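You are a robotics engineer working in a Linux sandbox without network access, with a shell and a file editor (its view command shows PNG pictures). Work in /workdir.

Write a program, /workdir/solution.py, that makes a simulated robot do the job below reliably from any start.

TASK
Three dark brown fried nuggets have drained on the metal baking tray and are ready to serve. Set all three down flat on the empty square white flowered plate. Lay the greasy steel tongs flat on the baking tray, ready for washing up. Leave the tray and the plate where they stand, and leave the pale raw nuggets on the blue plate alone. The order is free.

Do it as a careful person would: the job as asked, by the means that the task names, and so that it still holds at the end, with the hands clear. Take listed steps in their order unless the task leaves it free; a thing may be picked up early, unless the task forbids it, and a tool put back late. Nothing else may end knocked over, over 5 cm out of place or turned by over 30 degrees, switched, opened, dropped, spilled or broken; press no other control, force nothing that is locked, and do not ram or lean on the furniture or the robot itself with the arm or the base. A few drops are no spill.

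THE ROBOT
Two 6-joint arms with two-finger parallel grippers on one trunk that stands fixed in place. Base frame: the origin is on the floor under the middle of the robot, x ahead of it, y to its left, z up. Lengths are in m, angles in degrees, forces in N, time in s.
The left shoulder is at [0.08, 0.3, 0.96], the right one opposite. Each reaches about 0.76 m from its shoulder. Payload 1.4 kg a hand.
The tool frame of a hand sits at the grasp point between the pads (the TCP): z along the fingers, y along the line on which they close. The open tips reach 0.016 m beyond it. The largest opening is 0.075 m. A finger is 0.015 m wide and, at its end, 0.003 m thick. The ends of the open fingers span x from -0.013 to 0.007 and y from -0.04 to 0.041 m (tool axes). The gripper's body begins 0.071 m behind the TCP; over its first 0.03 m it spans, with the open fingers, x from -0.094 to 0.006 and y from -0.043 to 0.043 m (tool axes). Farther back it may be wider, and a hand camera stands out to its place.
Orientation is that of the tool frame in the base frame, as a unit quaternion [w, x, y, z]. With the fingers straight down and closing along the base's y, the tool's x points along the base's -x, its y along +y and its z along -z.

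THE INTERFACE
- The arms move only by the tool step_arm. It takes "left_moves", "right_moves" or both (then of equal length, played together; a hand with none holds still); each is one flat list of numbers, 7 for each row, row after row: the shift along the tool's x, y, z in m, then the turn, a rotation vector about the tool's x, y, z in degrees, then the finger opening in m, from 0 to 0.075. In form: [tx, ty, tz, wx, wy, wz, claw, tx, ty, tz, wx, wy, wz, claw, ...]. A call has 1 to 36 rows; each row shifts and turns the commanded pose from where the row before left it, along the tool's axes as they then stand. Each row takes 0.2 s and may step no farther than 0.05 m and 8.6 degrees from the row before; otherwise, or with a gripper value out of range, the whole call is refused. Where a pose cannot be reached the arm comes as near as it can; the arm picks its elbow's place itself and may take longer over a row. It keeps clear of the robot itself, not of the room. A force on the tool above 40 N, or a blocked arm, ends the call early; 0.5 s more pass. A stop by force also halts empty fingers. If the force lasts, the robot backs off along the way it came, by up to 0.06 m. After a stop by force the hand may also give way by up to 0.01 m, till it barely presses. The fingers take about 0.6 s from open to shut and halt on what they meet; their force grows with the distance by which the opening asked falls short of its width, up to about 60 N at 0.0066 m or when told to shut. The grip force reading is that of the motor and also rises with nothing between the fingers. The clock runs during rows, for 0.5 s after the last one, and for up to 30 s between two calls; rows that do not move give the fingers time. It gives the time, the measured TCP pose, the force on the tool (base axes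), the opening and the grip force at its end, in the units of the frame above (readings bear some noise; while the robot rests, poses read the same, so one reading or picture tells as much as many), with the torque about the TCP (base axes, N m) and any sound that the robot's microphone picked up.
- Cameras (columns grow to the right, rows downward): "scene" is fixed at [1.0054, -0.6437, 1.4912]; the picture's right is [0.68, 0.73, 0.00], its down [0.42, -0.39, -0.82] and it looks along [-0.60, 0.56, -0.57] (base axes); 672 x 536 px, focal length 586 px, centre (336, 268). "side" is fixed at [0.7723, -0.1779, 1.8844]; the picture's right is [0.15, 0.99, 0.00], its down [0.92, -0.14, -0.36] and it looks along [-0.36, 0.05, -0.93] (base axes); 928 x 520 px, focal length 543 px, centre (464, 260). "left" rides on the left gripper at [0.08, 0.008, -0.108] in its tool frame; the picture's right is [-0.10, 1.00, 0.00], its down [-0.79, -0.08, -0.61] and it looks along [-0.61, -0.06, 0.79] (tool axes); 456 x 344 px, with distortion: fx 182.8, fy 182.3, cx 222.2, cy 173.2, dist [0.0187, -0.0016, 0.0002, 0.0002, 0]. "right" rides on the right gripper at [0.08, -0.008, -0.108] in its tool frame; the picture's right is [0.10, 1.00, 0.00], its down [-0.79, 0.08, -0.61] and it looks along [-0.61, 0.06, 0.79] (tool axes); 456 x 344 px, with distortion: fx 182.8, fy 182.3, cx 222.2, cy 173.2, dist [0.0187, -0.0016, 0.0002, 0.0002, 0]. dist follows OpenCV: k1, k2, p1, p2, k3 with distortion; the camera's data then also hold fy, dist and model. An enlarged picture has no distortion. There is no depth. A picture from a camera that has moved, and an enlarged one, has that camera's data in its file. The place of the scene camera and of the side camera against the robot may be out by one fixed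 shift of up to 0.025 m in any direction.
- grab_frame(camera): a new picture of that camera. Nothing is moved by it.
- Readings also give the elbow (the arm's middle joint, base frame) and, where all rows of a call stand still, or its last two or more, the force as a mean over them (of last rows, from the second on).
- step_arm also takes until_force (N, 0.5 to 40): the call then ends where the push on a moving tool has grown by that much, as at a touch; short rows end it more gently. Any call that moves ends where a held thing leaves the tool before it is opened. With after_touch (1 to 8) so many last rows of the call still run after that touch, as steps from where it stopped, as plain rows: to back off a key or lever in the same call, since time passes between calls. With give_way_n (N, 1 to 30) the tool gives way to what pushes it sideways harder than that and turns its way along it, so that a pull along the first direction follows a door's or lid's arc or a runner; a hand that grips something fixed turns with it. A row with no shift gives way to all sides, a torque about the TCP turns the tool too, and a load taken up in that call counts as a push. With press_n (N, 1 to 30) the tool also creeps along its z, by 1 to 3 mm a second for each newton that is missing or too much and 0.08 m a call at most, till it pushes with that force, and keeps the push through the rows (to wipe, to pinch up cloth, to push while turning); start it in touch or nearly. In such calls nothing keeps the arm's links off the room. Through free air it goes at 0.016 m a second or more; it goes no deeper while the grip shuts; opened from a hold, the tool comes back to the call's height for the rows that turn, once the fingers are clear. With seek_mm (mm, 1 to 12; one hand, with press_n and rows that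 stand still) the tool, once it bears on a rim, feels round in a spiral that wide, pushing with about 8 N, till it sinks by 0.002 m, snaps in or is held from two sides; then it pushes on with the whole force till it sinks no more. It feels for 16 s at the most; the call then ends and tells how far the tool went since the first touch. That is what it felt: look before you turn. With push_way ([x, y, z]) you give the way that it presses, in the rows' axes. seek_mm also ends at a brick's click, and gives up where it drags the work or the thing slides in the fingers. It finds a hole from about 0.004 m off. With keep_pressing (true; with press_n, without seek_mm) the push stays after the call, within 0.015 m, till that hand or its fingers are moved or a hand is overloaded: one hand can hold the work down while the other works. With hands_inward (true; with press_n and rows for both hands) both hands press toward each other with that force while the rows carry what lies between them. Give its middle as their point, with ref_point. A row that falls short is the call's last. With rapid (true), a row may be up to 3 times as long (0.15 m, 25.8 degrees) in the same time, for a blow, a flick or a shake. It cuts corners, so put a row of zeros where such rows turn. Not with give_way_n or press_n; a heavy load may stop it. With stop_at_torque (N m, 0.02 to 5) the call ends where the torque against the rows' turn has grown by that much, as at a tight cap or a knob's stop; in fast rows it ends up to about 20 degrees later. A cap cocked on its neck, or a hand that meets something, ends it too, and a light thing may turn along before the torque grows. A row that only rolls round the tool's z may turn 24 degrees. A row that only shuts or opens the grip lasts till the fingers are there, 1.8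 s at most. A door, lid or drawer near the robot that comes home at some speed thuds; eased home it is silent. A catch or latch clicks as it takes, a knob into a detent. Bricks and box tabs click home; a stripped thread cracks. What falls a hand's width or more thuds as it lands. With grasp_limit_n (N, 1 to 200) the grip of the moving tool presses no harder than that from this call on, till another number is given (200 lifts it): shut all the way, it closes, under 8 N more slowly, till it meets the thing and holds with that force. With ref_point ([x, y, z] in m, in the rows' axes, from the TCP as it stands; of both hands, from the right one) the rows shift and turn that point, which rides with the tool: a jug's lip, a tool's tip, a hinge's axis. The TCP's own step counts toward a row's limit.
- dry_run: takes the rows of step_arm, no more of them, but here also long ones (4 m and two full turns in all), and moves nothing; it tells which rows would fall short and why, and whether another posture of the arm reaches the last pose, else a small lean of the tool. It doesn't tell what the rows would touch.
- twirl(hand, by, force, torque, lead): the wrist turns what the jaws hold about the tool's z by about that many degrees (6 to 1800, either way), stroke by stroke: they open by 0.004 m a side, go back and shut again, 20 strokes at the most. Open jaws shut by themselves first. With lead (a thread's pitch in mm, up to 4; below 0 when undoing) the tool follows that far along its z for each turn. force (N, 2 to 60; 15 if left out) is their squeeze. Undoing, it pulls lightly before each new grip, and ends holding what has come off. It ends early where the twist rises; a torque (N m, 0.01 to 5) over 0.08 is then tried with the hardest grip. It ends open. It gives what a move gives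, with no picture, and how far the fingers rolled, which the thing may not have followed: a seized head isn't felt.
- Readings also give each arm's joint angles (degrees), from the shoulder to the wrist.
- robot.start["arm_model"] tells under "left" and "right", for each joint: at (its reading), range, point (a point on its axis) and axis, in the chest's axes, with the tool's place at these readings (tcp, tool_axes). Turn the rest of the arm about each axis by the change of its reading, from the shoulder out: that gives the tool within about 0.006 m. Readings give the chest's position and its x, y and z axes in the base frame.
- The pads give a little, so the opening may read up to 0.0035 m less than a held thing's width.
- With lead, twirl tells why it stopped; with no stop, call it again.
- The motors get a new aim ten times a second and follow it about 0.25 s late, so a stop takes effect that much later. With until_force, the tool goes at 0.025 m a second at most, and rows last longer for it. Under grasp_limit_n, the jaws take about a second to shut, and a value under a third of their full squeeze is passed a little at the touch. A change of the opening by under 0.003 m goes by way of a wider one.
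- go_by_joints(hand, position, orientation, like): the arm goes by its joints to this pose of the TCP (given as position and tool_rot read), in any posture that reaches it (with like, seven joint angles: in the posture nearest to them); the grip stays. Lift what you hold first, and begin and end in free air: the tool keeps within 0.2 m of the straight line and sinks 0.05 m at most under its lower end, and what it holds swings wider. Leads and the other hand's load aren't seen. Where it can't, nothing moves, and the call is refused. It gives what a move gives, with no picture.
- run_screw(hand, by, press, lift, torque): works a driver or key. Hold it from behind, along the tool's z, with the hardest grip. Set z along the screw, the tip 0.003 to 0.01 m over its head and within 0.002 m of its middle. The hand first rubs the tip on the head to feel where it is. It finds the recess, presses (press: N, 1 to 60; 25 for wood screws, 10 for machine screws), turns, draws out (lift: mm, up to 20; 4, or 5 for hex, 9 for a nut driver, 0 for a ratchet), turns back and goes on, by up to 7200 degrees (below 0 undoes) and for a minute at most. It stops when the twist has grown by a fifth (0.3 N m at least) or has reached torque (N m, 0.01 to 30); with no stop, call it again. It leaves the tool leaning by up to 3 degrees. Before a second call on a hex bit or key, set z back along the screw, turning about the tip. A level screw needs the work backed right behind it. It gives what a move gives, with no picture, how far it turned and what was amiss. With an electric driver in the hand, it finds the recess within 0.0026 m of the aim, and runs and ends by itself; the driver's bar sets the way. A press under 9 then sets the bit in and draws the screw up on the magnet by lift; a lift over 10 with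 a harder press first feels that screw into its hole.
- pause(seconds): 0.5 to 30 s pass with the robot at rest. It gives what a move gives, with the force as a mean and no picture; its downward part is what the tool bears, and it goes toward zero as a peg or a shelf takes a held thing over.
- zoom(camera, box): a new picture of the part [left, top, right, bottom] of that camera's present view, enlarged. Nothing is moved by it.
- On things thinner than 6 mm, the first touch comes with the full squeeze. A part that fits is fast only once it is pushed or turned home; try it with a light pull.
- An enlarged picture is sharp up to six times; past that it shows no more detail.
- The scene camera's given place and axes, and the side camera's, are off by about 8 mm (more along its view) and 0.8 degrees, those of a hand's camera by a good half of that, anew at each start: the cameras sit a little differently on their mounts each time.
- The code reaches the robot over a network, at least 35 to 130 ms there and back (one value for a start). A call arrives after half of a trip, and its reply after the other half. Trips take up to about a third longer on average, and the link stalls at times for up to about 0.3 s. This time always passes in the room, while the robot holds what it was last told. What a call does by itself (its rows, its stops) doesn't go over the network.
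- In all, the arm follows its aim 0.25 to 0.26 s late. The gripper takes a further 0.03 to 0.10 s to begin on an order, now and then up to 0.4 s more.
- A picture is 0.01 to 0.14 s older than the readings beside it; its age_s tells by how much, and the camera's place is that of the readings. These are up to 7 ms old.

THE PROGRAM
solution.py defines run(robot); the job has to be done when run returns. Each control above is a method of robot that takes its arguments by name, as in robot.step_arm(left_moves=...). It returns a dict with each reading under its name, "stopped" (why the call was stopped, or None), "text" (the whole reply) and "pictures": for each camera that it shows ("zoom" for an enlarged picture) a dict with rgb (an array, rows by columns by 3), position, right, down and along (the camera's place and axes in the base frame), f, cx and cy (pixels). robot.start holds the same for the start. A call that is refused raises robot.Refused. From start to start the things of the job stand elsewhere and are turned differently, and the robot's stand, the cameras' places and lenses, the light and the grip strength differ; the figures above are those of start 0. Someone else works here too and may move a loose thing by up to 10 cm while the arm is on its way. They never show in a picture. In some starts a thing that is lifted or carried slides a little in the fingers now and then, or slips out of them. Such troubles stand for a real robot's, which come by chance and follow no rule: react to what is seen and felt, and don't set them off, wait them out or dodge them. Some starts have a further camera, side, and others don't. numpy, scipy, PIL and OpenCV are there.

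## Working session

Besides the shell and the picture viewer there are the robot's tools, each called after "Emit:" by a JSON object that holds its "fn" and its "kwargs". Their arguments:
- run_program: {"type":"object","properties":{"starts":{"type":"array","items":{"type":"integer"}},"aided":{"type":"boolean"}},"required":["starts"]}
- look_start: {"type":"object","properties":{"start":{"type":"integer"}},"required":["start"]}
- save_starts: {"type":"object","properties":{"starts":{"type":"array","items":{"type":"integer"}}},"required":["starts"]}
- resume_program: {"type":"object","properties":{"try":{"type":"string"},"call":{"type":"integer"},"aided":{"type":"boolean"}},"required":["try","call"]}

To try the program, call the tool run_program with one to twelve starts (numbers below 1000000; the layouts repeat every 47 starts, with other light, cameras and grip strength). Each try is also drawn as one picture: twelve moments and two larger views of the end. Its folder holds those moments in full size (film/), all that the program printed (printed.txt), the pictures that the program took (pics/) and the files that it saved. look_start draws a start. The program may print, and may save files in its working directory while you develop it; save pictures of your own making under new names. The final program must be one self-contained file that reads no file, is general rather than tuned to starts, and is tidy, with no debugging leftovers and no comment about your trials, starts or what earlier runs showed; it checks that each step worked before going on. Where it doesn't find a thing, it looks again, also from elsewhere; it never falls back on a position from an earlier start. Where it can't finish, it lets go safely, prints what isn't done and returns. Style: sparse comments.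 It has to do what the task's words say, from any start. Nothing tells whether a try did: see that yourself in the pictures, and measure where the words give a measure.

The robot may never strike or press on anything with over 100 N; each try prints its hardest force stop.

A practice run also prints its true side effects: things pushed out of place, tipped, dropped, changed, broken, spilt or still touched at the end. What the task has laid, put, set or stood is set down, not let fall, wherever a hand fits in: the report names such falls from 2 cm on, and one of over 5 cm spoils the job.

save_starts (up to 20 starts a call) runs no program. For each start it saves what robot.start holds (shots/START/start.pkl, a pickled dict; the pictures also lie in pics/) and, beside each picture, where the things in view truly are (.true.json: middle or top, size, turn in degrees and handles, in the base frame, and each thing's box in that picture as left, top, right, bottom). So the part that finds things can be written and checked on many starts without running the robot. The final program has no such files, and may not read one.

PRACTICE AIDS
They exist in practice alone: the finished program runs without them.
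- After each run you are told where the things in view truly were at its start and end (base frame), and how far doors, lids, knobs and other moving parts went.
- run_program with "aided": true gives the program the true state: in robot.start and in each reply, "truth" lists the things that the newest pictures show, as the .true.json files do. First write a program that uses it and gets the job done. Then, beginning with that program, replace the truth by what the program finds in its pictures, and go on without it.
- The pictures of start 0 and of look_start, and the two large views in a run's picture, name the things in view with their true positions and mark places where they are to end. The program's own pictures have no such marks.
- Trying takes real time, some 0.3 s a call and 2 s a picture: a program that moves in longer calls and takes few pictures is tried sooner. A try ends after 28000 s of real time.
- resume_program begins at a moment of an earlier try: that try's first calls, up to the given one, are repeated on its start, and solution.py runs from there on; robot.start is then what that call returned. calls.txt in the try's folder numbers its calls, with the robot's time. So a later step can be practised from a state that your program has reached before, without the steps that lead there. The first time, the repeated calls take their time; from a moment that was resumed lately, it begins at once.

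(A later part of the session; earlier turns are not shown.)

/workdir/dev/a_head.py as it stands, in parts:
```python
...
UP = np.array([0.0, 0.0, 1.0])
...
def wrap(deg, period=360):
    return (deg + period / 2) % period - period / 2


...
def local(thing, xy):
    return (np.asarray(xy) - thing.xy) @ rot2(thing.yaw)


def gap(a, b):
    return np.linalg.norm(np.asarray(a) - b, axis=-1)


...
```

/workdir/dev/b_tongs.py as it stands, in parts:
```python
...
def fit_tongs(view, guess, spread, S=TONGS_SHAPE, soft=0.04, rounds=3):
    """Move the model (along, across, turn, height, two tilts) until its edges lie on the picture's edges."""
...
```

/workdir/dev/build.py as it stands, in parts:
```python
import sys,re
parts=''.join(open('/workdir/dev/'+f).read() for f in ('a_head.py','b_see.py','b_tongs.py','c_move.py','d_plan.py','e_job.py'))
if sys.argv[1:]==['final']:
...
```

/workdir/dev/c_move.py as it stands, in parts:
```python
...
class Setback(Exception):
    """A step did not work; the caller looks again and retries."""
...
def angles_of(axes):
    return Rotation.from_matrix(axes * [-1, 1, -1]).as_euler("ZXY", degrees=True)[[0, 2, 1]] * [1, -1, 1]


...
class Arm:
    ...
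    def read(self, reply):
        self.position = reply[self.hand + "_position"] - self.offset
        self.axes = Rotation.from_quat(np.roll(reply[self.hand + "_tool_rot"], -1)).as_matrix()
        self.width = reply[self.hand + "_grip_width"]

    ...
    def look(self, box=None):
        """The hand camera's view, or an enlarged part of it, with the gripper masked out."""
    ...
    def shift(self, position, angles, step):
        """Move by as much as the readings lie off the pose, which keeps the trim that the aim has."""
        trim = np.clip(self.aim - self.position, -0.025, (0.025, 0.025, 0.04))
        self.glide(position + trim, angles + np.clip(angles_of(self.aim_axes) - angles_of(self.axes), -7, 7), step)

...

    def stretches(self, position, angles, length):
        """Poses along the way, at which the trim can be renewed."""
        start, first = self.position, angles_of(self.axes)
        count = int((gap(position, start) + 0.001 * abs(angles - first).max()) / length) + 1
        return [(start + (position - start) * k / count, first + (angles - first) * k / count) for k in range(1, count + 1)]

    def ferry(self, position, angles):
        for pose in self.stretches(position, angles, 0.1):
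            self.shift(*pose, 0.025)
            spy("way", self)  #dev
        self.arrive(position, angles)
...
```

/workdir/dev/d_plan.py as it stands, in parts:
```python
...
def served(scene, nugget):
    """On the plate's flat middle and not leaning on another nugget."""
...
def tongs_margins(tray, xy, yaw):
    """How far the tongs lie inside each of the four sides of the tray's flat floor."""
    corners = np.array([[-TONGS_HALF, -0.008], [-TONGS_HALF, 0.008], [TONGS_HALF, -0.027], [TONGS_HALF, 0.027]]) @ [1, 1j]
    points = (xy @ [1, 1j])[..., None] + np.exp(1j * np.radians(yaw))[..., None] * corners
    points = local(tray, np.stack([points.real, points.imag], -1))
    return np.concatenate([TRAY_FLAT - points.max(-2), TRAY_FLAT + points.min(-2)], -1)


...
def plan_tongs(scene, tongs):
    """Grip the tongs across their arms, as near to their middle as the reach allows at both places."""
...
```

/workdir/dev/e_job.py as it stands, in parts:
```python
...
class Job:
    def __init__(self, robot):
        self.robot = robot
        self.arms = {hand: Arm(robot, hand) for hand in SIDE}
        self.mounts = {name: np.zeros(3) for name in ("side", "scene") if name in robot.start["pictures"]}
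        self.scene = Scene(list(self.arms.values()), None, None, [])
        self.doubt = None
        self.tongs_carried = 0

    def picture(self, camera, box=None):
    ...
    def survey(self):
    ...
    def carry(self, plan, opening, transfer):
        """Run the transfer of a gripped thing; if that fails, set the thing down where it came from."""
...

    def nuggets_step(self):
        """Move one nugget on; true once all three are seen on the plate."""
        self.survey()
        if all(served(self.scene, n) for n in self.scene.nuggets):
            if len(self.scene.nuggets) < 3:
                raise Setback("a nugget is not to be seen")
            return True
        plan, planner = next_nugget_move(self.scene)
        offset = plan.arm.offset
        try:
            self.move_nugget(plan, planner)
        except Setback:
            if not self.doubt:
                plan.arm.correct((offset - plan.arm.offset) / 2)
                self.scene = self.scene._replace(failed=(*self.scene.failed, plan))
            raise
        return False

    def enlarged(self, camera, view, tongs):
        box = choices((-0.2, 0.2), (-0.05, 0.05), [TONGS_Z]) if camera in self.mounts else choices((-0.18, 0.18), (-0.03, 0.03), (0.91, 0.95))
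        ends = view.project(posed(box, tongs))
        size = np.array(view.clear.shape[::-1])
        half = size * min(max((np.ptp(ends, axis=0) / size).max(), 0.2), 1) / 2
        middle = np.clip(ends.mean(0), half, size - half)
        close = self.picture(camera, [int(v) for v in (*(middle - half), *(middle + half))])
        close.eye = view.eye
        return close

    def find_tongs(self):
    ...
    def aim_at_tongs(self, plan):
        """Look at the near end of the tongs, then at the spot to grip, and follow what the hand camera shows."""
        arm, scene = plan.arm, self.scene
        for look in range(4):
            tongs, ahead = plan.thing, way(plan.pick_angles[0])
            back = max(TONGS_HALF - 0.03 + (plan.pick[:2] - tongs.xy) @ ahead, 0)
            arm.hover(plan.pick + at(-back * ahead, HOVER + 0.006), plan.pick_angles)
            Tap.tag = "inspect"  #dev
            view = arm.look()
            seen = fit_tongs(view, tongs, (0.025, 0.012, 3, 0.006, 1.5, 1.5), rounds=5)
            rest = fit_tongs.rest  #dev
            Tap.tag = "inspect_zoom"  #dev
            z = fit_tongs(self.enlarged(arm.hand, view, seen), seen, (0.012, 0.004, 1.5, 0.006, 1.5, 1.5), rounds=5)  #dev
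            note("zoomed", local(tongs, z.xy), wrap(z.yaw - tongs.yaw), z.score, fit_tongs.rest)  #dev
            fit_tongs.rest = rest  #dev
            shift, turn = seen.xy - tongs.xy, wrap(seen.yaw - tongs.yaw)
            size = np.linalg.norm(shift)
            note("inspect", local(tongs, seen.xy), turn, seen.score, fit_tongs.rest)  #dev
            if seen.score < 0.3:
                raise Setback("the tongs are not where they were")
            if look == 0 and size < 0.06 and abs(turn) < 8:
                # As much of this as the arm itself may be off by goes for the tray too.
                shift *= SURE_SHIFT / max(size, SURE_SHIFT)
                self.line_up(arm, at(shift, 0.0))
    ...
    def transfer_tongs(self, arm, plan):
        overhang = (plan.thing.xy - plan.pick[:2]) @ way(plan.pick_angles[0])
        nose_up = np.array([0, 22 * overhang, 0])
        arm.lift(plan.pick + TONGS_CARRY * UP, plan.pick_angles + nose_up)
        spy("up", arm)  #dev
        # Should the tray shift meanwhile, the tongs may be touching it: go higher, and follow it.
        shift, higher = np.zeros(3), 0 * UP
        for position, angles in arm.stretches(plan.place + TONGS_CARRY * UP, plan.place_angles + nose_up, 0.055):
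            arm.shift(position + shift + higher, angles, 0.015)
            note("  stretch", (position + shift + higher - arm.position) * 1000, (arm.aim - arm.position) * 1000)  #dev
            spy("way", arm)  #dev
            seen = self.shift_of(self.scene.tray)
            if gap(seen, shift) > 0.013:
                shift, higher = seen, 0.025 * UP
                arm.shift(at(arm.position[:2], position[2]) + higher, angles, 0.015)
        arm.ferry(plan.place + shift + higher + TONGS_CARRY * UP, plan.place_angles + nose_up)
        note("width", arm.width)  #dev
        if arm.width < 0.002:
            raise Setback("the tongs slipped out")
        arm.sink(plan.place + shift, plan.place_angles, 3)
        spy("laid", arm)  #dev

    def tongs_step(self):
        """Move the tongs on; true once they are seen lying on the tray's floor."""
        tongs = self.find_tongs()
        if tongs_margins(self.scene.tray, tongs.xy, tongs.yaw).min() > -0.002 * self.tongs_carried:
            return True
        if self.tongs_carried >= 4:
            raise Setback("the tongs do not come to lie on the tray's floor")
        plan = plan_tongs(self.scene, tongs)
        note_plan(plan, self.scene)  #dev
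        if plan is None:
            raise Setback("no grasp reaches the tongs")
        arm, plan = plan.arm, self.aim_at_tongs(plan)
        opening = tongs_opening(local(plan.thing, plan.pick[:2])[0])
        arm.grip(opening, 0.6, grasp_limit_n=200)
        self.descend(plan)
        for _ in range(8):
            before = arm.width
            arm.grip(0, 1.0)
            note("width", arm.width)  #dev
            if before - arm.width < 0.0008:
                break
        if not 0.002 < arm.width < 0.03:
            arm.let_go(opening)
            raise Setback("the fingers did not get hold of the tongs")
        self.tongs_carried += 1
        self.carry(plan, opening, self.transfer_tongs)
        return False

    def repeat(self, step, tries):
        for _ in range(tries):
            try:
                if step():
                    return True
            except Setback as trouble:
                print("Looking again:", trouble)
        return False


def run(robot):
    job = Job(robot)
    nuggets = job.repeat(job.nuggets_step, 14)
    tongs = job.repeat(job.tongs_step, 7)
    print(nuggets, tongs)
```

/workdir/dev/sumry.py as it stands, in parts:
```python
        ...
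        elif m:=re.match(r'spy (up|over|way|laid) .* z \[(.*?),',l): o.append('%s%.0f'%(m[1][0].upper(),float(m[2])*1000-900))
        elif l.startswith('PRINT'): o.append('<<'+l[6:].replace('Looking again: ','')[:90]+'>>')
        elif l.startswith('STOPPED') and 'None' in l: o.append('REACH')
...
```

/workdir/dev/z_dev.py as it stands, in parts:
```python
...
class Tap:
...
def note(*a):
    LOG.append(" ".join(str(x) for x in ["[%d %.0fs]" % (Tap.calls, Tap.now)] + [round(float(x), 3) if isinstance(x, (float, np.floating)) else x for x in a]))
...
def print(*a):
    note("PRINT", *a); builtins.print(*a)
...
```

```bash
cd /workdir/dev; R="015_*" python3 sumry.py; grep -n -A3 -B3 "spy way" ../runs/015_start86/log.txt | cut -c1-220 | head -90
```

```text
015_start12 
   @7 Pr1.6(89,40,-4) s[14,22,5]0.92 Pr2.7(81,40,-8) s[1,-1,-0]0.93 d[0,-10,-13] w45 U57 W46 W57 W71 W66 w45 O61 L19 
   @43 Pl1.9(-80,28,0) s[1,-18,-2]0.89 Pl2.0(-80,28,0) s[-2,1,2]0.89 d[0,4,-5] w47 U59 W46 W62 W57 w47 O57 L18 
   @76 Pr2.2(14,44,-8) s[14,-2,-10]0.77 s[-0,-4,1]0.75 d[-12,-6,-11] w45 U58 W46 W69 W56 still[-0,0]0.48/0.68 w45 O56 L17 
   @110 Pl3.1(-68,44,4) s[3,-5,2]0.82 d[-2,7,-12] w45 U60 W45 W57 w45 O57 L18 
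   @137 Pr1.3(63,40,0) s[-12,7,7]0.92 s[1,1,-1]0.93 d[-2,-14,-9] w45 U58 W46 W59 W61 w45 O61 L20 
   @167 
   Tside 0.47/0.58 m-163 Pl2.4(1,43,0) z[7,12]2/0.56 i[17,12]3/0.53 Pl2.8(4,43,0) h[-5,0]-0/0.63 d[71,13,-11] w13 w13 U56 W36 W55 W53 still[-0,-1]0.41/0.58 W53 W53 W52 w13 L16 
   Tside 0.65/0.62 m24 <<True True>> END cpu 69.316
015_start38 
   @7 Pr3.0(82,44,-8) s[-6,1,2]0.93 d[-9,-8,-6] w46 U58 W47 W59 W68 W60 w46 O60 L18 
   @38 Pr3.1(76,48,-4) s[-2,-8,3]0.94 d[-7,4,-6] w47 U60 W48 W57 W71 W64 w47 O60 L19 
   @70 Pr6.3(57,44,-12) s[-1,-2,1]0.90 d[-4,2,-13] w51 U60 W47 W57 W64 still[-0,2]0.51/0.70 w49 O55 L19 
   @104 
   Tside 0.53/0.69 m-228 Pl17.6(19,49,-12) z[-2,-4]-2/0.54 i[7,-6]-2/0.55 Pl20.4(13,49,-12) h[1,2]1/0.50 d[104,62,-10] w15 w15 U52 W45 W52 W53 W55 W53 W55 w15 L11 
   Tside 0.65/0.64 m29 <<True True>> END cpu 47.879
015_start42 
   @7 Pr2.6(-68,44,8) s[17,5,-9]0.85 s[-2,1,4]0.83 d[-4,6,-7] w48 U59 W51 W62 W71 W65 w47 O65 L18 
   @41 Pr2.5(75,44,-4) s[-2,15,1]0.94 s[0,-1,0]0.94 d[-6,2,-1] w47 U61 W50 W59 W71 W61 w47 O61 L18 
   @77 Pr6.3(64,44,-12) s[2,4,-1]0.92 d[-4,-6,-6] w51 U54 W46 W60 W69 w51 O61 L19 
   @109 
   Tside 0.53/0.63 m-129 Pl16.5(-7,49,-12) z[-1,-12]-1/0.53 i[10,-15]-1/0.53 Pl25.9(-8,52,-12) h[-1,3]0/0.48 d[120,-5,-5] w15 w15 U53 W56 W55 W54 W55 W55 W54 w15 L10 
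   Tside 0.75/0.60 m21 <<True True>> END cpu 48.895
015_start85 
   @7 Pr2.8(71,44,0) s[-9,-3,1]0.92 s[-1,-2,1]0.92 d[-10,-4,-5] w47 U60 W50 W55 W72 W57 w47 O59 L19 
   @44 Pr3.0(75,48,-4) s[-1,-2,2]0.95 d[-8,3,-5] w47 U57 W50 W54 W72 W63 still[0,-0]0.40/0.59 w47 O62 L19 
   @74 Pr6.0(55,44,-12) s[-0,-1,1]0.92 d[-5,-1,-12] w53 U59 W46 W55 W72 w53 O57 L19 
   @106 
   Tside 0.36/0.48 m-216 
   Tscene 0.53/0.61 m-228 Pl20.0(16,49,-12) z[-1,-7]-2/0.54 i[9,-8]-2/0.51 Pl25.4(10,49,-12) h[0,2]0/0.49 d[103,61,-9] w14 w14 U56 W44 W55 still[0,-0]0.40/0.55 W54 W55 W56 w14 L12 
   Tside 0.74/0.60 m28 <<True True>> END cpu 57.933
015_start86 
   @7 Pr3.1(82,44,-8) s[12,-10,-3]0.90 s[1,0,-2]0.90 d[-7,-2,-3] w45 U61 W50 W57 W76 W64 still[-1,0]0.50/0.79 w45 O59 L18 
   @43 Pl3.9(-81,44,4) s[6,-30,2]0.68 <<the nugget may have been moved>> 
   @53 Pl4.3(-81,48,4) s[-2,10,3]0.70 s[0,-1,-0]0.69 d[-13,16,-9] w47 U54 W38 W63 w45 O46 L17 REACH 
   @89 Pr1.6(-0,44,0) s[2,-9,-1]0.79 s[1,-2,2]0.82 d[-9,7,1] w47 U60 W46 W68 W67 w47 O58 L19 
   @124 Pl7.5(-53,52,12) s[-8,14,16]0.79 s[9,-11,-4]0.82 s[-1,1,1]0.80 d[-14,14,-25] w44 U55 W57 W68 w44 O58 L17 
   @173 Pr2.5(64,44,-4) s[-2,12,-3]0.90 s[-1,-0,1]0.90 d[-6,-2,-1] w48 U55 W47 W58 W60 W62 w48 O62 L19 
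   @211 
   Tside 0.61/0.63 m-181 Pl1.9(18,40,0) z[5,11]-1/0.64 i[6,11]-1/0.64 Pl1.8(17,40,0) h[9,1]-0/0.57 d[50,30,-14] w13 w13 U57 W46 W53 W54 W63 W63 w13 L16 
   Tside 0.73/0.63 m22 <<True True>> END cpu 73.23
14-[20 38s] width 0.045
15-[24 42s]   settled 3 [-0.787  0.16  -3.1  ] [0.047 0.032 0.129] aim [1.039 1.78  2.5  ]
16-[25 42s]   spy up true - read TCP [-4.1 -2.5 -2.1] yaw -90.0 tilt 1 z [0.961, 0.994]
17:[27 44s]   spy way true - read TCP [-5.5  0.5 -0.7] yaw -102.0 tilt 1 z [0.95, 0.984]
18:[29 45s]   spy way true - read TCP [-5.   0.1 -0.2] yaw -115.0 tilt 1 z [0.957, 0.991]
19:[31 47s]   spy way true - read TCP [-5.5  0.1  0.5] yaw -128.0 tilt 1 z [0.976, 1.009]
20:[33 48s]   spy way true - read TCP [-5.5 -0.9  1.1] yaw -142.0 tilt 3 z [0.964, 1.0]
21-[35 51s]   settled 2 [0.036 1.942 1.083] [ 0.182  0.207 -0.105] aim [ 2.527 -2.414  7.989]
22-[36 51s] still [-0.001  0.   ] 0.501 0.786
23-[36 51s] anew [-0.001 -0.   ] 0.511
--
46-[68 118s] width 0.047
47-[69 120s]   settled 0 [-0.791 -1.887  0.3  ] [-0.118  0.275 -0.227] aim [0. 0. 0.]
48-[70 120s]   spy up true - read TCP [ -5.6  19.5 -11.6] yaw -85.0 tilt 2 z [0.954, 0.987]
49:[72 122s]   spy way true - read TCP [ -8.1  19.6 -16.8] yaw -45.0 tilt 6 z [0.938, 0.975]
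50:[74 125s]   spy way true - read TCP [ -7.3  14.3 -15.5] yaw -8.0 tilt 9 z [0.963, 1.004]
51-[78 129s]   settled 3 [0.333 1.052 1.473] [0.133 0.208 0.056] aim [ 1.308  0.449 -0.773]
52-[79 129s] still [-0. -0.] 0.52 0.613
53-[79 129s] width 0.045
--
69-[103 168s] width 0.047
70-[104 170s]   settled 0 [ 0.346  0.495 -1.9  ] [0.277 0.056 0.041] aim [0. 0. 0.]
71-[105 170s]   spy up true - read TCP [-8.   6.   0.4] yaw -10.0 tilt 1 z [0.96, 0.991]
72:[107 171s]   spy way true - read TCP [-8.5  7.   1.6] yaw -7.0 tilt 2 z [0.946, 0.979]
73:[109 173s]   spy way true - read TCP [-8.5  5.4  2.4] yaw -3.0 tilt 1 z [0.968, 0.998]
74:[111 174s]   spy way true - read TCP [-8.   4.1  3.4] yaw 0.0 tilt 1 z [0.967, 0.998]
75-[115 178s]   settled 3 [0.989 0.525 2.72 ] [-0.144  0.501 -0.031] aim [ 0.691 -0.981  9.799]
76-[116 178s] still [-0. -0.] 0.598 0.771
77-[116 178s] anew [-0.001 -0.   ] 0.601
--
95-[152 232s] width 0.044
96-[157 239s]   settled 3 [ 0.114  0.608 -0.2  ] [-1.037 -3.255 -1.328] aim [  7.157 -11.268  37.9  ]
97-[158 239s]   spy up true - read TCP [ -4.7  21.3 -24.7] yaw -78.0 tilt 1 z [0.955, 0.987]
98:[160 241s]   spy way true - read TCP [ -0.6  23.3 -21.8] yaw -96.0 tilt 2 z [0.957, 0.99]
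99:[162 242s]   spy way true - read TCP [  3.7  23.7 -17.4] yaw -114.0 tilt 2 z [0.968, 1.001]
100-[164 244s]   settled 2 [-0.092  1.141  1.346] [ 0.279 -0.19   0.202] aim [  7.592 -11.108  21.014]
101-[165 244s] still [-0.     0.001] 0.507 0.621
102-[165 244s] width 0.044
--
117-[191 286s] width 0.048
118-[192 288s]   settled 0 [1.852 1.157 2.4  ] [-0.13   0.11  -0.313] aim [0. 0. 0.]
119-[193 288s]   spy up true - read TCP [-6.1 -2.1 -0.4] yaw -117.0 tilt 1 z [0.955, 0.987]
120:[195 289s]   spy way true - read TCP [-6.3  0.   1.1] yaw -130.0 tilt 2 z [0.947, 0.98]
121:[197 291s]   spy way true - read TCP [-7.1  1.1  1.2] yaw -143.0 tilt 1 z [0.958, 0.99]
122:[199 292s]   spy way true - read TCP [-7.4  1.9  1.5] yaw -157.0 tilt 1 z [0.96, 0.991]
123:[201 294s]   spy way true - read TCP [-6.4  2.2  2.1] yaw -170.0 tilt 1 z [0.962, 0.993]
124-[201 294s]   settled 0 [ 1.086  0.465 -0.989] [-0.068 -0.002  0.201] aim [ 0.932 -2.796 11.167]
125-[202 294s] still [-0.  0.] 0.638 0.785
126-[202 294s] width 0.048
--
147-[237 354s]   settled 2 [1.937 1.199 0.4  ] [0.09  0.056 0.143] aim [13.574 -9.403 32.3  ]
148-[238 354s]   spy up true - read TCP [ 52.6  18.6 -17.4] yaw 13.0 tilt 1 z [0.957, 0.992]
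149-[239 356s]   stretch [-3.564 -2.283 11.408] [ 11.948 -10.487  44.108]
150:[240 356s]   spy way true - read TCP [ 54.3  10.7 -20.1] yaw 4.0 tilt 0 z [0.946, 0.977]
151-[241 356s] still [-0. -0.] 0.612 0.62
152-[242 358s]   stretch [ 0.173 -2.066  5.815] [ 12.12  -12.554  45.815]
153:[243 358s]   spy way true - read TCP [ 55.3   1.3 -19.8] yaw -8.0 tilt 1 z [0.953, 0.985]
154-[244 358s] still [ 0.001 -0.   ] 0.538 0.62
155-[245 360s]   stretch [1.909 0.151 5.323] [ 14.029 -12.403  45.323]
156:[246 360s]   spy way true - read TCP [ 53.3  -8.1 -18.4] yaw -18.0 tilt 2 z [0.954, 0.99]
157-[247 360s] still [ 0. -0.] 0.528 0.62
158-[248 362s]   stretch [-2.455 -0.332 -5.37 ] [ 11.575 -12.735  34.63 ]
159:[249 362s]   spy way true - read TCP [ 50.2 -16.2 -17.2] yaw -28.0 tilt 3 z [0.963, 1.007]
160-[250 362s] still [-0.  0.] 0.526 0.62
161:[252 363s]   spy way true - read TCP [ 50.2 -17.1 -17.6] yaw -29.0 tilt 2 z [0.963, 1.001]
162-[252 363s]   settled 0 [ 0.545  0.768 -2.77 ] [ 0.301 -0.355  0.305] aim [ 11.575 -12.735  34.63 ]
163-[252 363s] width 0.013
164-[256 368s]   settled 2 [-1.455  0.068 -3.57 ] [ 0.154 -0.592 -0.118] aim [ 0.657 -5.264 21.452]
```

```bash
cd /workdir; ls shots | wc -l; for s in $(ls shots | sort -n); do if ! ls shots/$s/pics | grep -q side; then echo -n "$s "; fi; done; echo; ls shots/0 shots/0/pics; cat runs/015_start86/printed.txt; ls runs/015_start86; du -sh runs; df -h /workdir | tail -1
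```

```text
60

shots/0:
pics
start.pkl

shots/0/pics:
000_left.json
000_left.png
000_left.true.json
000_right.json
000_right.png
000_right.true.json
000_scene.json
000_scene.png
000_scene.true.json
000_side.json
000_side.png
000_side.true.json
Looking again: the nugget may have been moved
True True
calls.txt
film
film.png
kept.pkl
log.txt
pics
printed.txt
solution.py
1.6G	runs
/dev/vda        252G  3.4G   78G   5% /
```

```bash
cd /workdir/dev; mkdir -p old2; cp a_head.py b_see.py b_tongs.py c_move.py d_plan.py e_job.py z_dev.py old2/
python3 - <<'E'
import re
def sub(f,a,b):
    s=open(f).read(); assert s.count(a)==1,(f,a,s.count(a)); open(f,'w').write(s.replace(a,b))
sub('c_move.py','''    def stretches(self, position, angles, length):
        """Poses along the way, at which the trim can be renewed."""
        start, first = self.position, angles_of(self.axes)
        count = int((gap(position, start) + 0.001 * abs(angles - first).max()) / length) + 1
        return [(start + (position - start) * k / count, first + (angles - first) * k / count) for k in range(1, count + 1)]

    def ferry(self, position, angles):
        for pose in self.stretches(position, angles, 0.1):
            self.shift(*pose, 0.025)
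''','''    def stretches(self, position, angles):
        """Poses along the way, at which the trim is renewed. The hand dips as it sets off, so the first lies higher."""
        start, first = self.position, angles_of(self.axes)
        count = int((gap(position, start) + 0.001 * abs(angles - first).max()) / 0.055) + 1
        return [(start + (position - start) * k / count + 0.007 * UP * (k == 1 < count),
                 first + (angles - first) * k / count) for k in range(1, count + 1)]

    def ferry(self, position, angles):
        for pose in self.stretches(position, angles):
            self.shift(*pose, 0.025)
''')
sub('e_job.py','plan.place_angles + nose_up, 0.055):','plan.place_angles + nose_up):')
sub('e_job.py','''            view = arm.look()
            seen = fit_tongs(view, tongs, (0.025, 0.012, 3, 0.006, 1.5, 1.5), rounds=5)
            rest = fit_tongs.rest  #dev
            Tap.tag = "inspect_zoom"  #dev
            z = fit_tongs(self.enlarged(arm.hand, view, seen), seen, (0.012, 0.004, 1.5, 0.006, 1.5, 1.5), rounds=5)  #dev
            note("zoomed", local(tongs, z.xy), wrap(z.yaw - tongs.yaw), z.score, fit_tongs.rest)  #dev
            fit_tongs.rest = rest  #dev
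''','''            seen = fit_tongs(arm.look(), tongs, (0.025, 0.012, 3, 0.006, 1.5, 1.5), rounds=5)
''')
sub('e_job.py','''    def nuggets_step(self):
        """Move one nugget on; true once all three are seen on the plate."""
        self.survey()
        if all(served(self.scene, n) for n in self.scene.nuggets):
            if len(self.scene.nuggets) < 3:
                raise Setback("a nugget is not to be seen")
            return True
        plan, planner''','''    def nuggets_served(self):
        self.survey()
        return sum(served(self.scene, n) for n in self.scene.nuggets) == 3

    def serve_next(self):
        if all(served(self.scene, n) for n in self.scene.nuggets):
            raise Setback("a nugget is not to be seen")
        plan, planner''')
sub('e_job.py','''            raise
        return False

    def enlarged''','''            raise

    def enlarged''')
sub('e_job.py','''    def tongs_step(self):
        """Move the tongs on; true once they are seen lying on the tray's floor."""
        tongs = self.find_tongs()
        if tongs_margins(self.scene.tray, tongs.xy, tongs.yaw).min() > -0.002 * self.tongs_carried:
            return True
        if self.tongs_carried >= 4:
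            raise Setback("the tongs do not come to lie on the tray's floor")
        plan = plan_tongs(self.scene, tongs)
''','''    def tongs_laid(self):
        self.tongs = self.find_tongs()
        return tongs_margins(self.scene.tray, self.tongs.xy, self.tongs.yaw).min() > -0.002 * self.tongs_carried

    def lay_tongs(self):
        if self.tongs_carried >= 4:
            raise Setback("the tongs do not come to lie on the tray's floor")
        plan = plan_tongs(self.scene, self.tongs)
''')
s=open('e_job.py').read()
i=s.index('''        self.carry(plan, opening, self.transfer_tongs)''')
s=s[:i]+'''        self.carry(plan, opening, self.transfer_tongs)

    def pursue(self, is_done, step, tries):
        """Take steps until a fresh look shows the part done, or the tries are used up."""
        for left in range(tries, -1, -1):
            try:
                if is_done():
                    return True
                if left:
                    step()
            except (Setback, self.robot.Refused) as trouble:
                print("Setback:", trouble)
        return False


def run(robot):
    job = Job(robot)
    job.pursue(job.nuggets_served, job.serve_next, 14)
    laid = job.pursue(job.tongs_laid, job.lay_tongs, 7)
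    all_served = job.pursue(job.nuggets_served, job.serve_next, 4)
    if not all_served:
        print("Not done: the three fried nuggets are not all lying flat on the plate.")
    if not laid:
        print("Not done: the tongs are not lying flat on the tray.")
    if all_served and laid:
        print("Done: the nuggets are on the plate and the tongs on the tray.")
'''
s=s.replace('''        self.doubt = None
        self.tongs_carried = 0
''','''        self.doubt = None
        self.tongs, self.tongs_carried = None, 0
''')
open('e_job.py','w').write(s)
s=open('sumry.py').read().replace("'Looking again: '","'Setback: '")
open('sumry.py','w').write(s)
E
cat p2.py; python3 build.py SPY=True "HIDE=('side',)"
```

```text
def PROBE(robot):
    job = Job(robot)
    job.survey()
    T = robot.start["truth"]
    tray = np.array([x for x in T if x["name"] == "baking tray"][0]["centre"][:2])
    job.line_up(job.arms["right"], at(tray - job.scene.tray.xy, 0.0))
    job.scene = job.scene._replace(nuggets=[])
    print(job.repeat(job.tongs_step, 3))
1397 lines
```

Emit:
{"fn": "save_starts", "kwargs": {"starts": [100,257,1003,4242,20011,77777,300001,999983]}}

```text
shots/100: start.pkl, pics/000_scene.true.json, pics/000_right.true.json, pics/000_left.true.json, pics/000_side.true.json
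shots/257: start.pkl, pics/000_scene.true.json, pics/000_right.true.json, pics/000_left.true.json, pics/000_side.true.json
shots/1003: start.pkl, pics/000_scene.true.json, pics/000_right.true.json, pics/000_left.true.json, pics/000_side.true.json
shots/4242: start.pkl, pics/000_scene.true.json, pics/000_right.true.json, pics/000_left.true.json, pics/000_side.true.json
shots/20011: start.pkl, pics/000_scene.true.json, pics/000_right.true.json, pics/000_left.true.json, pics/000_side.true.json
shots/77777: start.pkl, pics/000_scene.true.json, pics/000_right.true.json, pics/000_left.true.json, pics/000_side.true.json
shots/300001: start.pkl, pics/000_scene.true.json, pics/000_right.true.json, pics/000_left.true.json, pics/000_side.true.json
shots/999983: start.pkl, pics/000_scene.true.json, pics/000_right.true.json, pics/000_left.true.json, pics/000_side.true.json
```

```bash
cd /workdir/dev; sed -i 's/job.repeat(job.tongs_step, 3)/job.pursue(job.tongs_laid, job.lay_tongs, 3)/' p2.py
```

```text
(no output)
```

Emit:
{"fn": "run_program", "kwargs": {"starts": [3,4,5,6,8,10], "aided": true}}

```text
start 3: the program ran to its end; ended at 250 s after 174 calls; force stops 0; side effects: none; picture: runs/017_start3/film.png
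truly, at the start (base frame, m): fried chicken nugget middle [0.49, -0.18, 0.934], turned -90.0 degrees; nugget plate top [0.583, -0.426, 0.919], turned 88.0 degrees; fried chicken nugget middle [0.51, -0.08, 0.933], turned -90.0 degrees; fried chicken nugget middle [0.59, -0.15, 0.933], turned -90.0 degrees; tongs middle [0.608, 0.173, 0.928], turned 171.0 degrees; baking sheet top [0.6, -0.13, 0.918], turned 0.0 degrees; square flowered plate middle [0.583, -0.426, 0.929], turned 88.0 degrees; tea towel middle [0.599, 0.41, 0.917]; baking tray middle [0.6, -0.13, 0.923], turned 0.0 degrees; right cupboard door middle [0.522, -0.311, 0.513], turned to 0.0 degrees (shut 0.0, open 108.0)
truly, at the end (base frame, m): fried chicken nugget middle [0.622, -0.45, 0.935], turned 173.0 degrees; nugget plate top [0.583, -0.426, 0.919], turned 88.0 degrees; fried chicken nugget middle [0.538, -0.454, 0.934], turned -131.0 degrees; fried chicken nugget middle [0.575, -0.38, 0.934], turned -105.0 degrees; tongs middle [0.589, -0.141, 0.932], turned 156.0 degrees; baking sheet top [0.6, -0.131, 0.918], turned 0.0 degrees; square flowered plate middle [0.583, -0.426, 0.929], turned 88.0 degrees; tea towel middle [0.599, 0.41, 0.917]
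truly, parts that move: right cupboard door turns from 0 (shut) to 108 (open) degrees: 0 at the start, 0 to 0 on the way, 0 at the end; kitchen scale tare button slides from 0 (shut) to 2 (open) mm: -0 at the start, -0 to -0 on the way, -0 at the end; left cupboard door turns from 0 (shut) to 108 (open) degrees: 0 at the start, 0 to 0 on the way, 0 at the end
Done: the nuggets are on the plate and the tongs on the tray.

start 4: the program ran to its end; ended at 274 s after 185 calls; force stops 0; side effects: none; picture: runs/017_start4/film.png
truly, at the start (base frame, m): fried chicken nugget middle [0.49, -0.13, 0.934], turned -90.0 degrees; nugget plate top [0.578, -0.417, 0.919], turned -82.0 degrees; fried chicken nugget middle [0.51, -0.03, 0.933], turned -90.0 degrees; fried chicken nugget middle [0.59, -0.1, 0.933], turned -90.0 degrees; tongs middle [0.66, 0.178, 0.928], turned -24.0 degrees; baking sheet top [0.6, -0.08, 0.918], turned 0.0 degrees; tea towel middle [0.599, 0.46, 0.917]; square flowered plate middle [0.578, -0.417, 0.929], turned -82.0 degrees; baking tray middle [0.6, -0.08, 0.923], turned 0.0 degrees; kitchen scale tare button middle [0.769, 0.325, 0.933], slid to -0.0 (shut 0.0, open 0.002); left cupboard door middle [0.522, 0.195, 0.513], turned to 0.0 degrees (shut 0.0, open 108.0); right cupboard door middle [0.522, -0.261, 0.513], turned to 0.0 degrees (shut 0.0, open 108.0)
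truly, at the end (base frame, m): fried chicken nugget middle [0.625, -0.423, 0.935], turned -175.0 degrees; nugget plate top [0.58, -0.418, 0.919], turned -82.0 degrees; fried chicken nugget middle [0.557, -0.451, 0.934], turned -131.0 degrees; fried chicken nugget middle [0.558, -0.37, 0.934], turned -101.0 degrees; tongs middle [0.596, -0.057, 0.932], turned -25.0 degrees; baking sheet top [0.6, -0.08, 0.918], turned 0.0 degrees; square flowered plate middle [0.58, -0.418, 0.929], turned -82.0 degrees; tea towel middle [0.599, 0.46, 0.917]
truly, parts that move: kitchen scale tare button slides from 0 (shut) to 2 (open) mm: -0 at the start, -0 to -0 on the way, -0 at the end; left cupboard door turns from 0 (shut) to 108 (open) degrees: 0 at the start, 0 to 0 on the way, 0 at the end; right cupboard door turns from 0 (shut) to 108 (open) degrees: 0 at the start, 0 to 0 on the way, 0 at the end
Done: the nuggets are on the plate and the tongs on the tray.

start 5: the program ran to its end; ended at 242 s after 175 calls; force stops 0; side effects: none; picture: runs/017_start5/film.png
truly, at the start (base frame, m): fried chicken nugget middle [0.49, -0.13, 0.934], turned -90.0 degrees; nugget plate top [0.605, -0.36, 0.919], turned -90.0 degrees; fried chicken nugget middle [0.51, -0.03, 0.933], turned -90.0 degrees; fried chicken nugget middle [0.59, -0.1, 0.933], turned -90.0 degrees; tongs middle [0.623, 0.19, 0.928], turned 177.0 degrees; baking sheet top [0.6, -0.08, 0.918], turned 0.0 degrees; square flowered plate middle [0.605, -0.36, 0.929], turned -90.0 degrees; tea towel middle [0.599, 0.46, 0.917]; baking tray middle [0.6, -0.08, 0.923], turned 0.0 degrees; right cupboard door middle [0.522, -0.261, 0.513], turned to 0.0 degrees (shut 0.0, open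 108.0); left cupboard door middle [0.522, 0.195, 0.513], turned to 0.0 degrees (shut 0.0, open 108.0)
truly, at the end (base frame, m): fried chicken nugget middle [0.629, -0.396, 0.935], turned -173.0 degrees; nugget plate top [0.605, -0.36, 0.919], turned -90.0 degrees; fried chicken nugget middle [0.637, -0.309, 0.934], turned -170.0 degrees; fried chicken nugget middle [0.564, -0.347, 0.934], turned -88.0 degrees; tongs middle [0.599, -0.092, 0.932], turned 157.0 degrees; baking sheet top [0.6, -0.08, 0.918], turned 0.0 degrees; tea towel middle [0.599, 0.46, 0.917]; square flowered plate middle [0.605, -0.36, 0.929], turned -90.0 degrees
truly, parts that move: right cupboard door turns from 0 (shut) to 108 (open) degrees: 0 at the start, 0 to 0 on the way, 0 at the end; left cupboard door turns from 0 (shut) to 108 (open) degrees: 0 at the start, 0 to 0 on the way, 0 at the end; kitchen scale tare button slides from 0 (shut) to 2 (open) mm: -0 at the start, -0 to -0 on the way, -0 at the end
Done: the nuggets are on the plate and the tongs on the tray.

start 6: the program ran to its end; ended at 246 s after 189 calls; force stops 0; side effects: none; picture: runs/017_start6/film.png
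truly, at the start (base frame, m): fried chicken nugget middle [0.49, -0.13, 0.934], turned -90.0 degrees; nugget plate top [0.605, -0.36, 0.919], turned -90.0 degrees; fried chicken nugget middle [0.51, -0.03, 0.933], turned -90.0 degrees; fried chicken nugget middle [0.59, -0.1, 0.933], turned -90.0 degrees; tongs middle [0.736, 0.198, 0.928], turned -179.0 degrees; baking sheet top [0.6, -0.08, 0.918], turned 0.0 degrees; tea towel middle [0.599, 0.46, 0.917]; square flowered plate middle [0.605, -0.36, 0.929], turned -90.0 degrees; baking tray middle [0.6, -0.08, 0.923], turned 0.0 degrees; kitchen scale tare button middle [0.769, 0.325, 0.933], slid to -0.0 (shut 0.0, open 0.002); left cupboard door middle [0.522, 0.195, 0.513], turned to 0.0 degrees (shut 0.0, open 108.0); right cupboard door middle [0.522, -0.261, 0.513], turned to 0.0 degrees (shut 0.0, open 108.0)
truly, at the end (base frame, m): fried chicken nugget middle [0.597, -0.417, 0.935], turned -166.0 degrees; nugget plate top [0.605, -0.36, 0.919], turned -90.0 degrees; fried chicken nugget middle [0.628, -0.357, 0.934], turned -150.0 degrees; fried chicken nugget middle [0.54, -0.341, 0.934], turned -145.0 degrees; tongs middle [0.598, -0.106, 0.932], turned 155.0 degrees; baking sheet top [0.6, -0.08, 0.918], turned 0.0 degrees; tea towel middle [0.599, 0.46, 0.917]; square flowered plate middle [0.605, -0.36, 0.929], turned -90.0 degrees
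truly, parts that move: kitchen scale tare button slides from 0 (shut) to 2 (open) mm: -0 at the start, -0 to -0 on the way, -0 at the end; left cupboard door turns from 0 (shut) to 108 (open) degrees: 0 at the start, 0 to 0 on the way, 0 at the end; right cupboard door turns from 0 (shut) to 108 (open) degrees: 0 at the start, 0 to 0 on the way, 0 at the end
Done: the nuggets are on the plate and the tongs on the tray.

start 8: the program ran to its end; ended at 249 s after 173 calls; force stops 0; side effects: none; picture: runs/017_start8/film.png
truly, at the start (base frame, m): fried chicken nugget middle [0.49, -0.13, 0.934], turned -90.0 degrees; nugget plate top [0.605, -0.36, 0.919], turned -90.0 degrees; fried chicken nugget middle [0.51, -0.03, 0.933], turned -90.0 degrees; fried chicken nugget middle [0.59, -0.1, 0.933], turned -90.0 degrees; tongs middle [0.612, 0.183, 0.927], turned 7.0 degrees; baking sheet top [0.6, -0.08, 0.918], turned 0.0 degrees; tea towel middle [0.599, 0.46, 0.917]; square flowered plate middle [0.605, -0.36, 0.929], turned -90.0 degrees; baking tray middle [0.6, -0.08, 0.923], turned 0.0 degrees; kitchen scale tare button middle [0.769, 0.325, 0.933], slid to -0.0 (shut 0.0, open 0.002); left cupboard door middle [0.522, 0.195, 0.513], turned to 0.0 degrees (shut 0.0, open 108.0); right cupboard door middle [0.522, -0.261, 0.513], turned to 0.0 degrees (shut 0.0, open 108.0)
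truly, at the end (base frame, m): fried chicken nugget middle [0.6, -0.396, 0.935], turned -171.0 degrees; nugget plate top [0.605, -0.359, 0.919], turned -90.0 degrees; fried chicken nugget middle [0.642, -0.33, 0.934], turned -156.0 degrees; fried chicken nugget middle [0.552, -0.33, 0.934], turned -140.0 degrees; tongs middle [0.6, -0.055, 0.932], turned -22.0 degrees; baking sheet top [0.6, -0.08, 0.918], turned 0.0 degrees; tea towel middle [0.599, 0.46, 0.917]; square flowered plate middle [0.605, -0.359, 0.929], turned -90.0 degrees
truly, parts that move: kitchen scale tare button slides from 0 (shut) to 2 (open) mm: -0 at the start, -0 to -0 on the way, -0 at the end; left cupboard door turns from 0 (shut) to 108 (open) degrees: 0 at the start, 0 to 0 on the way, 0 at the end; right cupboard door turns from 0 (shut) to 108 (open) degrees: 0 at the start, 0 to 0 on the way, 0 at the end
Done: the nuggets are on the plate and the tongs on the tray.

start 10: the program ran to its end; ended at 246 s after 174 calls; force stops 0; side effects: none; picture: runs/017_start10/film.png
truly, at the start (base frame, m): fried chicken nugget middle [0.49, -0.18, 0.934], turned -90.0 degrees; nugget plate top [0.588, -0.415, 0.919], turned -2.0 degrees; fried chicken nugget middle [0.51, -0.08, 0.933], turned -90.0 degrees; fried chicken nugget middle [0.59, -0.15, 0.933], turned -90.0 degrees; tongs middle [0.726, 0.08, 0.928], turned -8.0 degrees; baking sheet top [0.6, -0.13, 0.918], turned 0.0 degrees; tea towel middle [0.599, 0.41, 0.917]; square flowered plate middle [0.588, -0.415, 0.929], turned -2.0 degrees; baking tray middle [0.6, -0.13, 0.923], turned 0.0 degrees; left cupboard door middle [0.522, 0.145, 0.513], turned to 0.0 degrees (shut 0.0, open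 108.0); right cupboard door middle [0.522, -0.311, 0.513], turned to 0.0 degrees (shut 0.0, open 108.0)
truly, at the end (base frame, m): fried chicken nugget middle [0.602, -0.454, 0.935], turned -174.0 degrees; nugget plate top [0.588, -0.415, 0.919], turned -2.0 degrees; fried chicken nugget middle [0.621, -0.368, 0.934], turned 175.0 degrees; fried chicken nugget middle [0.544, -0.392, 0.934], turned -101.0 degrees; tongs middle [0.595, -0.114, 0.932], turned -22.0 degrees; baking sheet top [0.6, -0.13, 0.918], turned 0.0 degrees; square flowered plate middle [0.588, -0.415, 0.929], turned -2.0 degrees; tea towel middle [0.599, 0.41, 0.917]
truly, parts that move: left cupboard door turns from 0 (shut) to 108 (open) degrees: 0 at the start, 0 to 0 on the way, 0 at the end; right cupboard door turns from 0 (shut) to 108 (open) degrees: 0 at the start, 0 to 0 on the way, 0 at the end; kitchen scale tare button slides from 0 (shut) to 2 (open) mm: -0 at the start, -0 to -0 on the way, -0 at the end
Done: the nuggets are on the plate and the tongs on the tray.
```

```bash
cd /workdir/dev; R="017_*" python3 sumry.py | sed 's/<<Done.*>>/DONE/'
```

```text
017_start10 
   @7 Pr1.8(88,40,0) s[-7,-17,-10]0.89 s[0,-5,3]0.87 d[-4,-8,3] w47 U56 W55 W52 W52 W56 W59 W52 W53 W47 w44 O47 L12 
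   @51 Pr1.9(83,36,0) s[1,-1,4]0.93 d[-4,-2,-1] w46 U60 W56 W59 W57 W58 W63 W61 W59 W57 w46 O56 L18 
   @92 Pr2.8(69,40,-8) s[3,1,0]0.96 d[-3,-5,-4] w50 U61 W55 W64 W59 W60 W72 w50 O59 L18 
   @124 
   Tscene 0.63/0.59 m-114 Pl3.4(-9,46,0) i[6,-5]2/0.53 Pl4.1(-7,46,0) h[-4,1]-0/0.56 d[101,-3,5] w14 w14 U59 W70 still[-0,1]0.29/0.42 anew[0,23]0.30 W61 W61 W61 W67 W66 w14 L14 
   Tscene 0.68/0.57 m24 
   @174 DONE END cpu 47.935
017_start3 
   @7 Pr1.9(88,40,0) s[8,19,-3]0.89 s[-0,-3,1]0.90 d[-4,-6,-0] w48 U55 W58 W58 W59 W62 W62 W61 W63 W64 still[0,0]0.48/0.73 w48 O63 L19 
   @45 Pr0.8(81,28,-4) s[-0,-6,3]0.94 d[-2,3,-5] w47 U60 W58 W60 W60 W59 W69 W60 W61 W61 still[-1,0]0.50/0.73 w47 O61 L19 
   @83 Pr2.6(76,40,-8) s[2,4,-2]0.94 d[-2,-1,-7] w49 U60 W53 W59 W61 W68 W60 still[-1,0]0.43/0.73 w49 O60 L19 
   @117 
   Tscene 0.62/0.57 m-248 Pl3.3(-9,46,0) i[-1,7]5/0.61 Pl4.1(-5,46,0) h[-1,2]1/0.55 d[79,-13,-9] w10 w10 U55 W78 W60 W61 W58 W62 W64 W52 w10 L12 
   Tscene 0.63/0.57 m23 
   @174 DONE END cpu 52.748
017_start4 
   @7 Pr1.7(89,40,0) s[6,2,-4]0.89 d[-9,-16,-3] w46 U59 W57 W55 W56 W58 W65 W54 W57 W52 still[0,0]0.52/0.70 w46 O52 L18 
   @47 Pr1.2(78,36,-4) s[-2,-6,7]0.96 s[2,-1,-1]0.94 d[-8,-6,-7] w46 U61 W57 W62 W61 W60 W66 W66 W62 W59 W59 still[-2,-1]0.43/0.69 w46 O56 L19 
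   @93 Pr3.0(66,40,-8) s[1,-1,3]0.95 d[-5,-7,-10] w50 U59 W55 W57 W58 W60 W62 W67 still[-1,0]0.40/0.69 w50 O63 L18 
   @127 
   Tscene 0.66/0.49 m-203 V'left'scene 
   Tscene 0.65/0.48 m-203 V'left'left 
   Tleft 0.62/0.60 m-200 Pl2.0(-25,43,0) i[4,-20]-1/0.58 Pl2.0(-25,43,0) h[10,4]-0/0.53 d[52,-11,-6] w13 w13 U58 W67 W61 W70 W58 W61 W55 w13 L17 
   Tscene 0.72/0.61 m28 
   @185 DONE END cpu 65.565
017_start5 
   @7 Pr1.9(95,40,-4) s[6,16,-7]0.88 s[-0,-1,0]0.87 d[-3,-9,1] w48 U59 W59 W62 W58 W65 W61 W58 W62 W59 still[-2,0]0.37/0.69 w48 O59 L18 
   @47 Pr2.2(79,40,0) s[1,-6,5]0.95 d[-6,0,-2] w48 U59 W55 W58 W56 W64 W65 W61 W61 w48 O61 L18 
   @84 Pr2.8(66,40,-8) s[4,5,-1]0.96 d[-6,-5,-5] w51 U57 W55 W60 W57 W73 W61 still[-1,0]0.36/0.69 w51 O61 L19 
   @116 
   Tscene 0.60/0.58 m-202 Pl2.4(-4,43,0) i[-2,16]1/0.63 Pl2.8(-3,43,0) h[3,-1]-1/0.56 d[79,-8,-13] w9 w9 U55 W80 W58 W51 W49 W54 W53 W36 w9 L13 
   Tscene 0.59/0.53 m29 
   @175 DONE END cpu 52.65
017_start6 
   @7 Pr2.2(91,40,-4) s[-26,6,-5]0.86 s[2,-4,-1]0.86 d[4,-2,-2] w46 U54 W64 W59 W58 W62 W68 W61 W64 W65 w46 O65 L20 
   @50 Pr2.0(89,40,-4) s[0,-4,1]0.90 d[4,8,-3] w45 U54 W52 W59 W59 W59 W69 W60 W63 W62 w45 O62 L19 
   @90 Pr2.4(74,40,-8) s[5,7,-3]0.89 s[1,-2,1]0.90 d[1,1,-4] w49 U57 W51 W62 W60 W59 W60 W60 w49 O60 L18 
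   @132 
   Tscene 0.59/0.57 m-194 Pl2.7(0,40,0) i[-7,-9]1/0.58 Pl2.7(1,43,0) h[-2,-2]0/0.53 d[89,-12,5] w9 w9 U64 W76 W66 W65 W65 W74 W67 W65 w9 L14 
   Tscene 0.63/0.54 m26 
   @189 DONE END cpu 52.492
017_start8 
   @7 Pr2.2(90,40,0) s[-16,16,-8]0.83 s[2,-2,-1]0.83 d[7,-10,0] w45 U56 W57 W60 W60 W62 W67 W62 W61 W64 w44 O63 L18 
   @48 Pr2.1(84,40,0) s[3,-11,2]0.94 s[1,1,-1]0.90 d[5,5,-0] w45 U55 W54 W58 W58 W64 W65 W60 W60 W65 w45 O64 L18 
   @88 Pr2.9(79,40,-8) s[1,6,-1]0.91 d[5,-6,-4] w46 U53 W43 W62 W58 W57 W59 W58 w46 O58 L18 
   @123 
   Tscene 0.62/0.61 m-182 Pl1.7(8,43,0) i[20,-14]0/0.60 Pl2.1(8,43,0) h[5,5]0/0.47 d[50,19,-3] w13 w13 U48 W79 W51 W54 W54 W54 W53 w13 L15 
   Tscene 0.70/0.64 m27 
   @173 DONE END cpu 53.284
```

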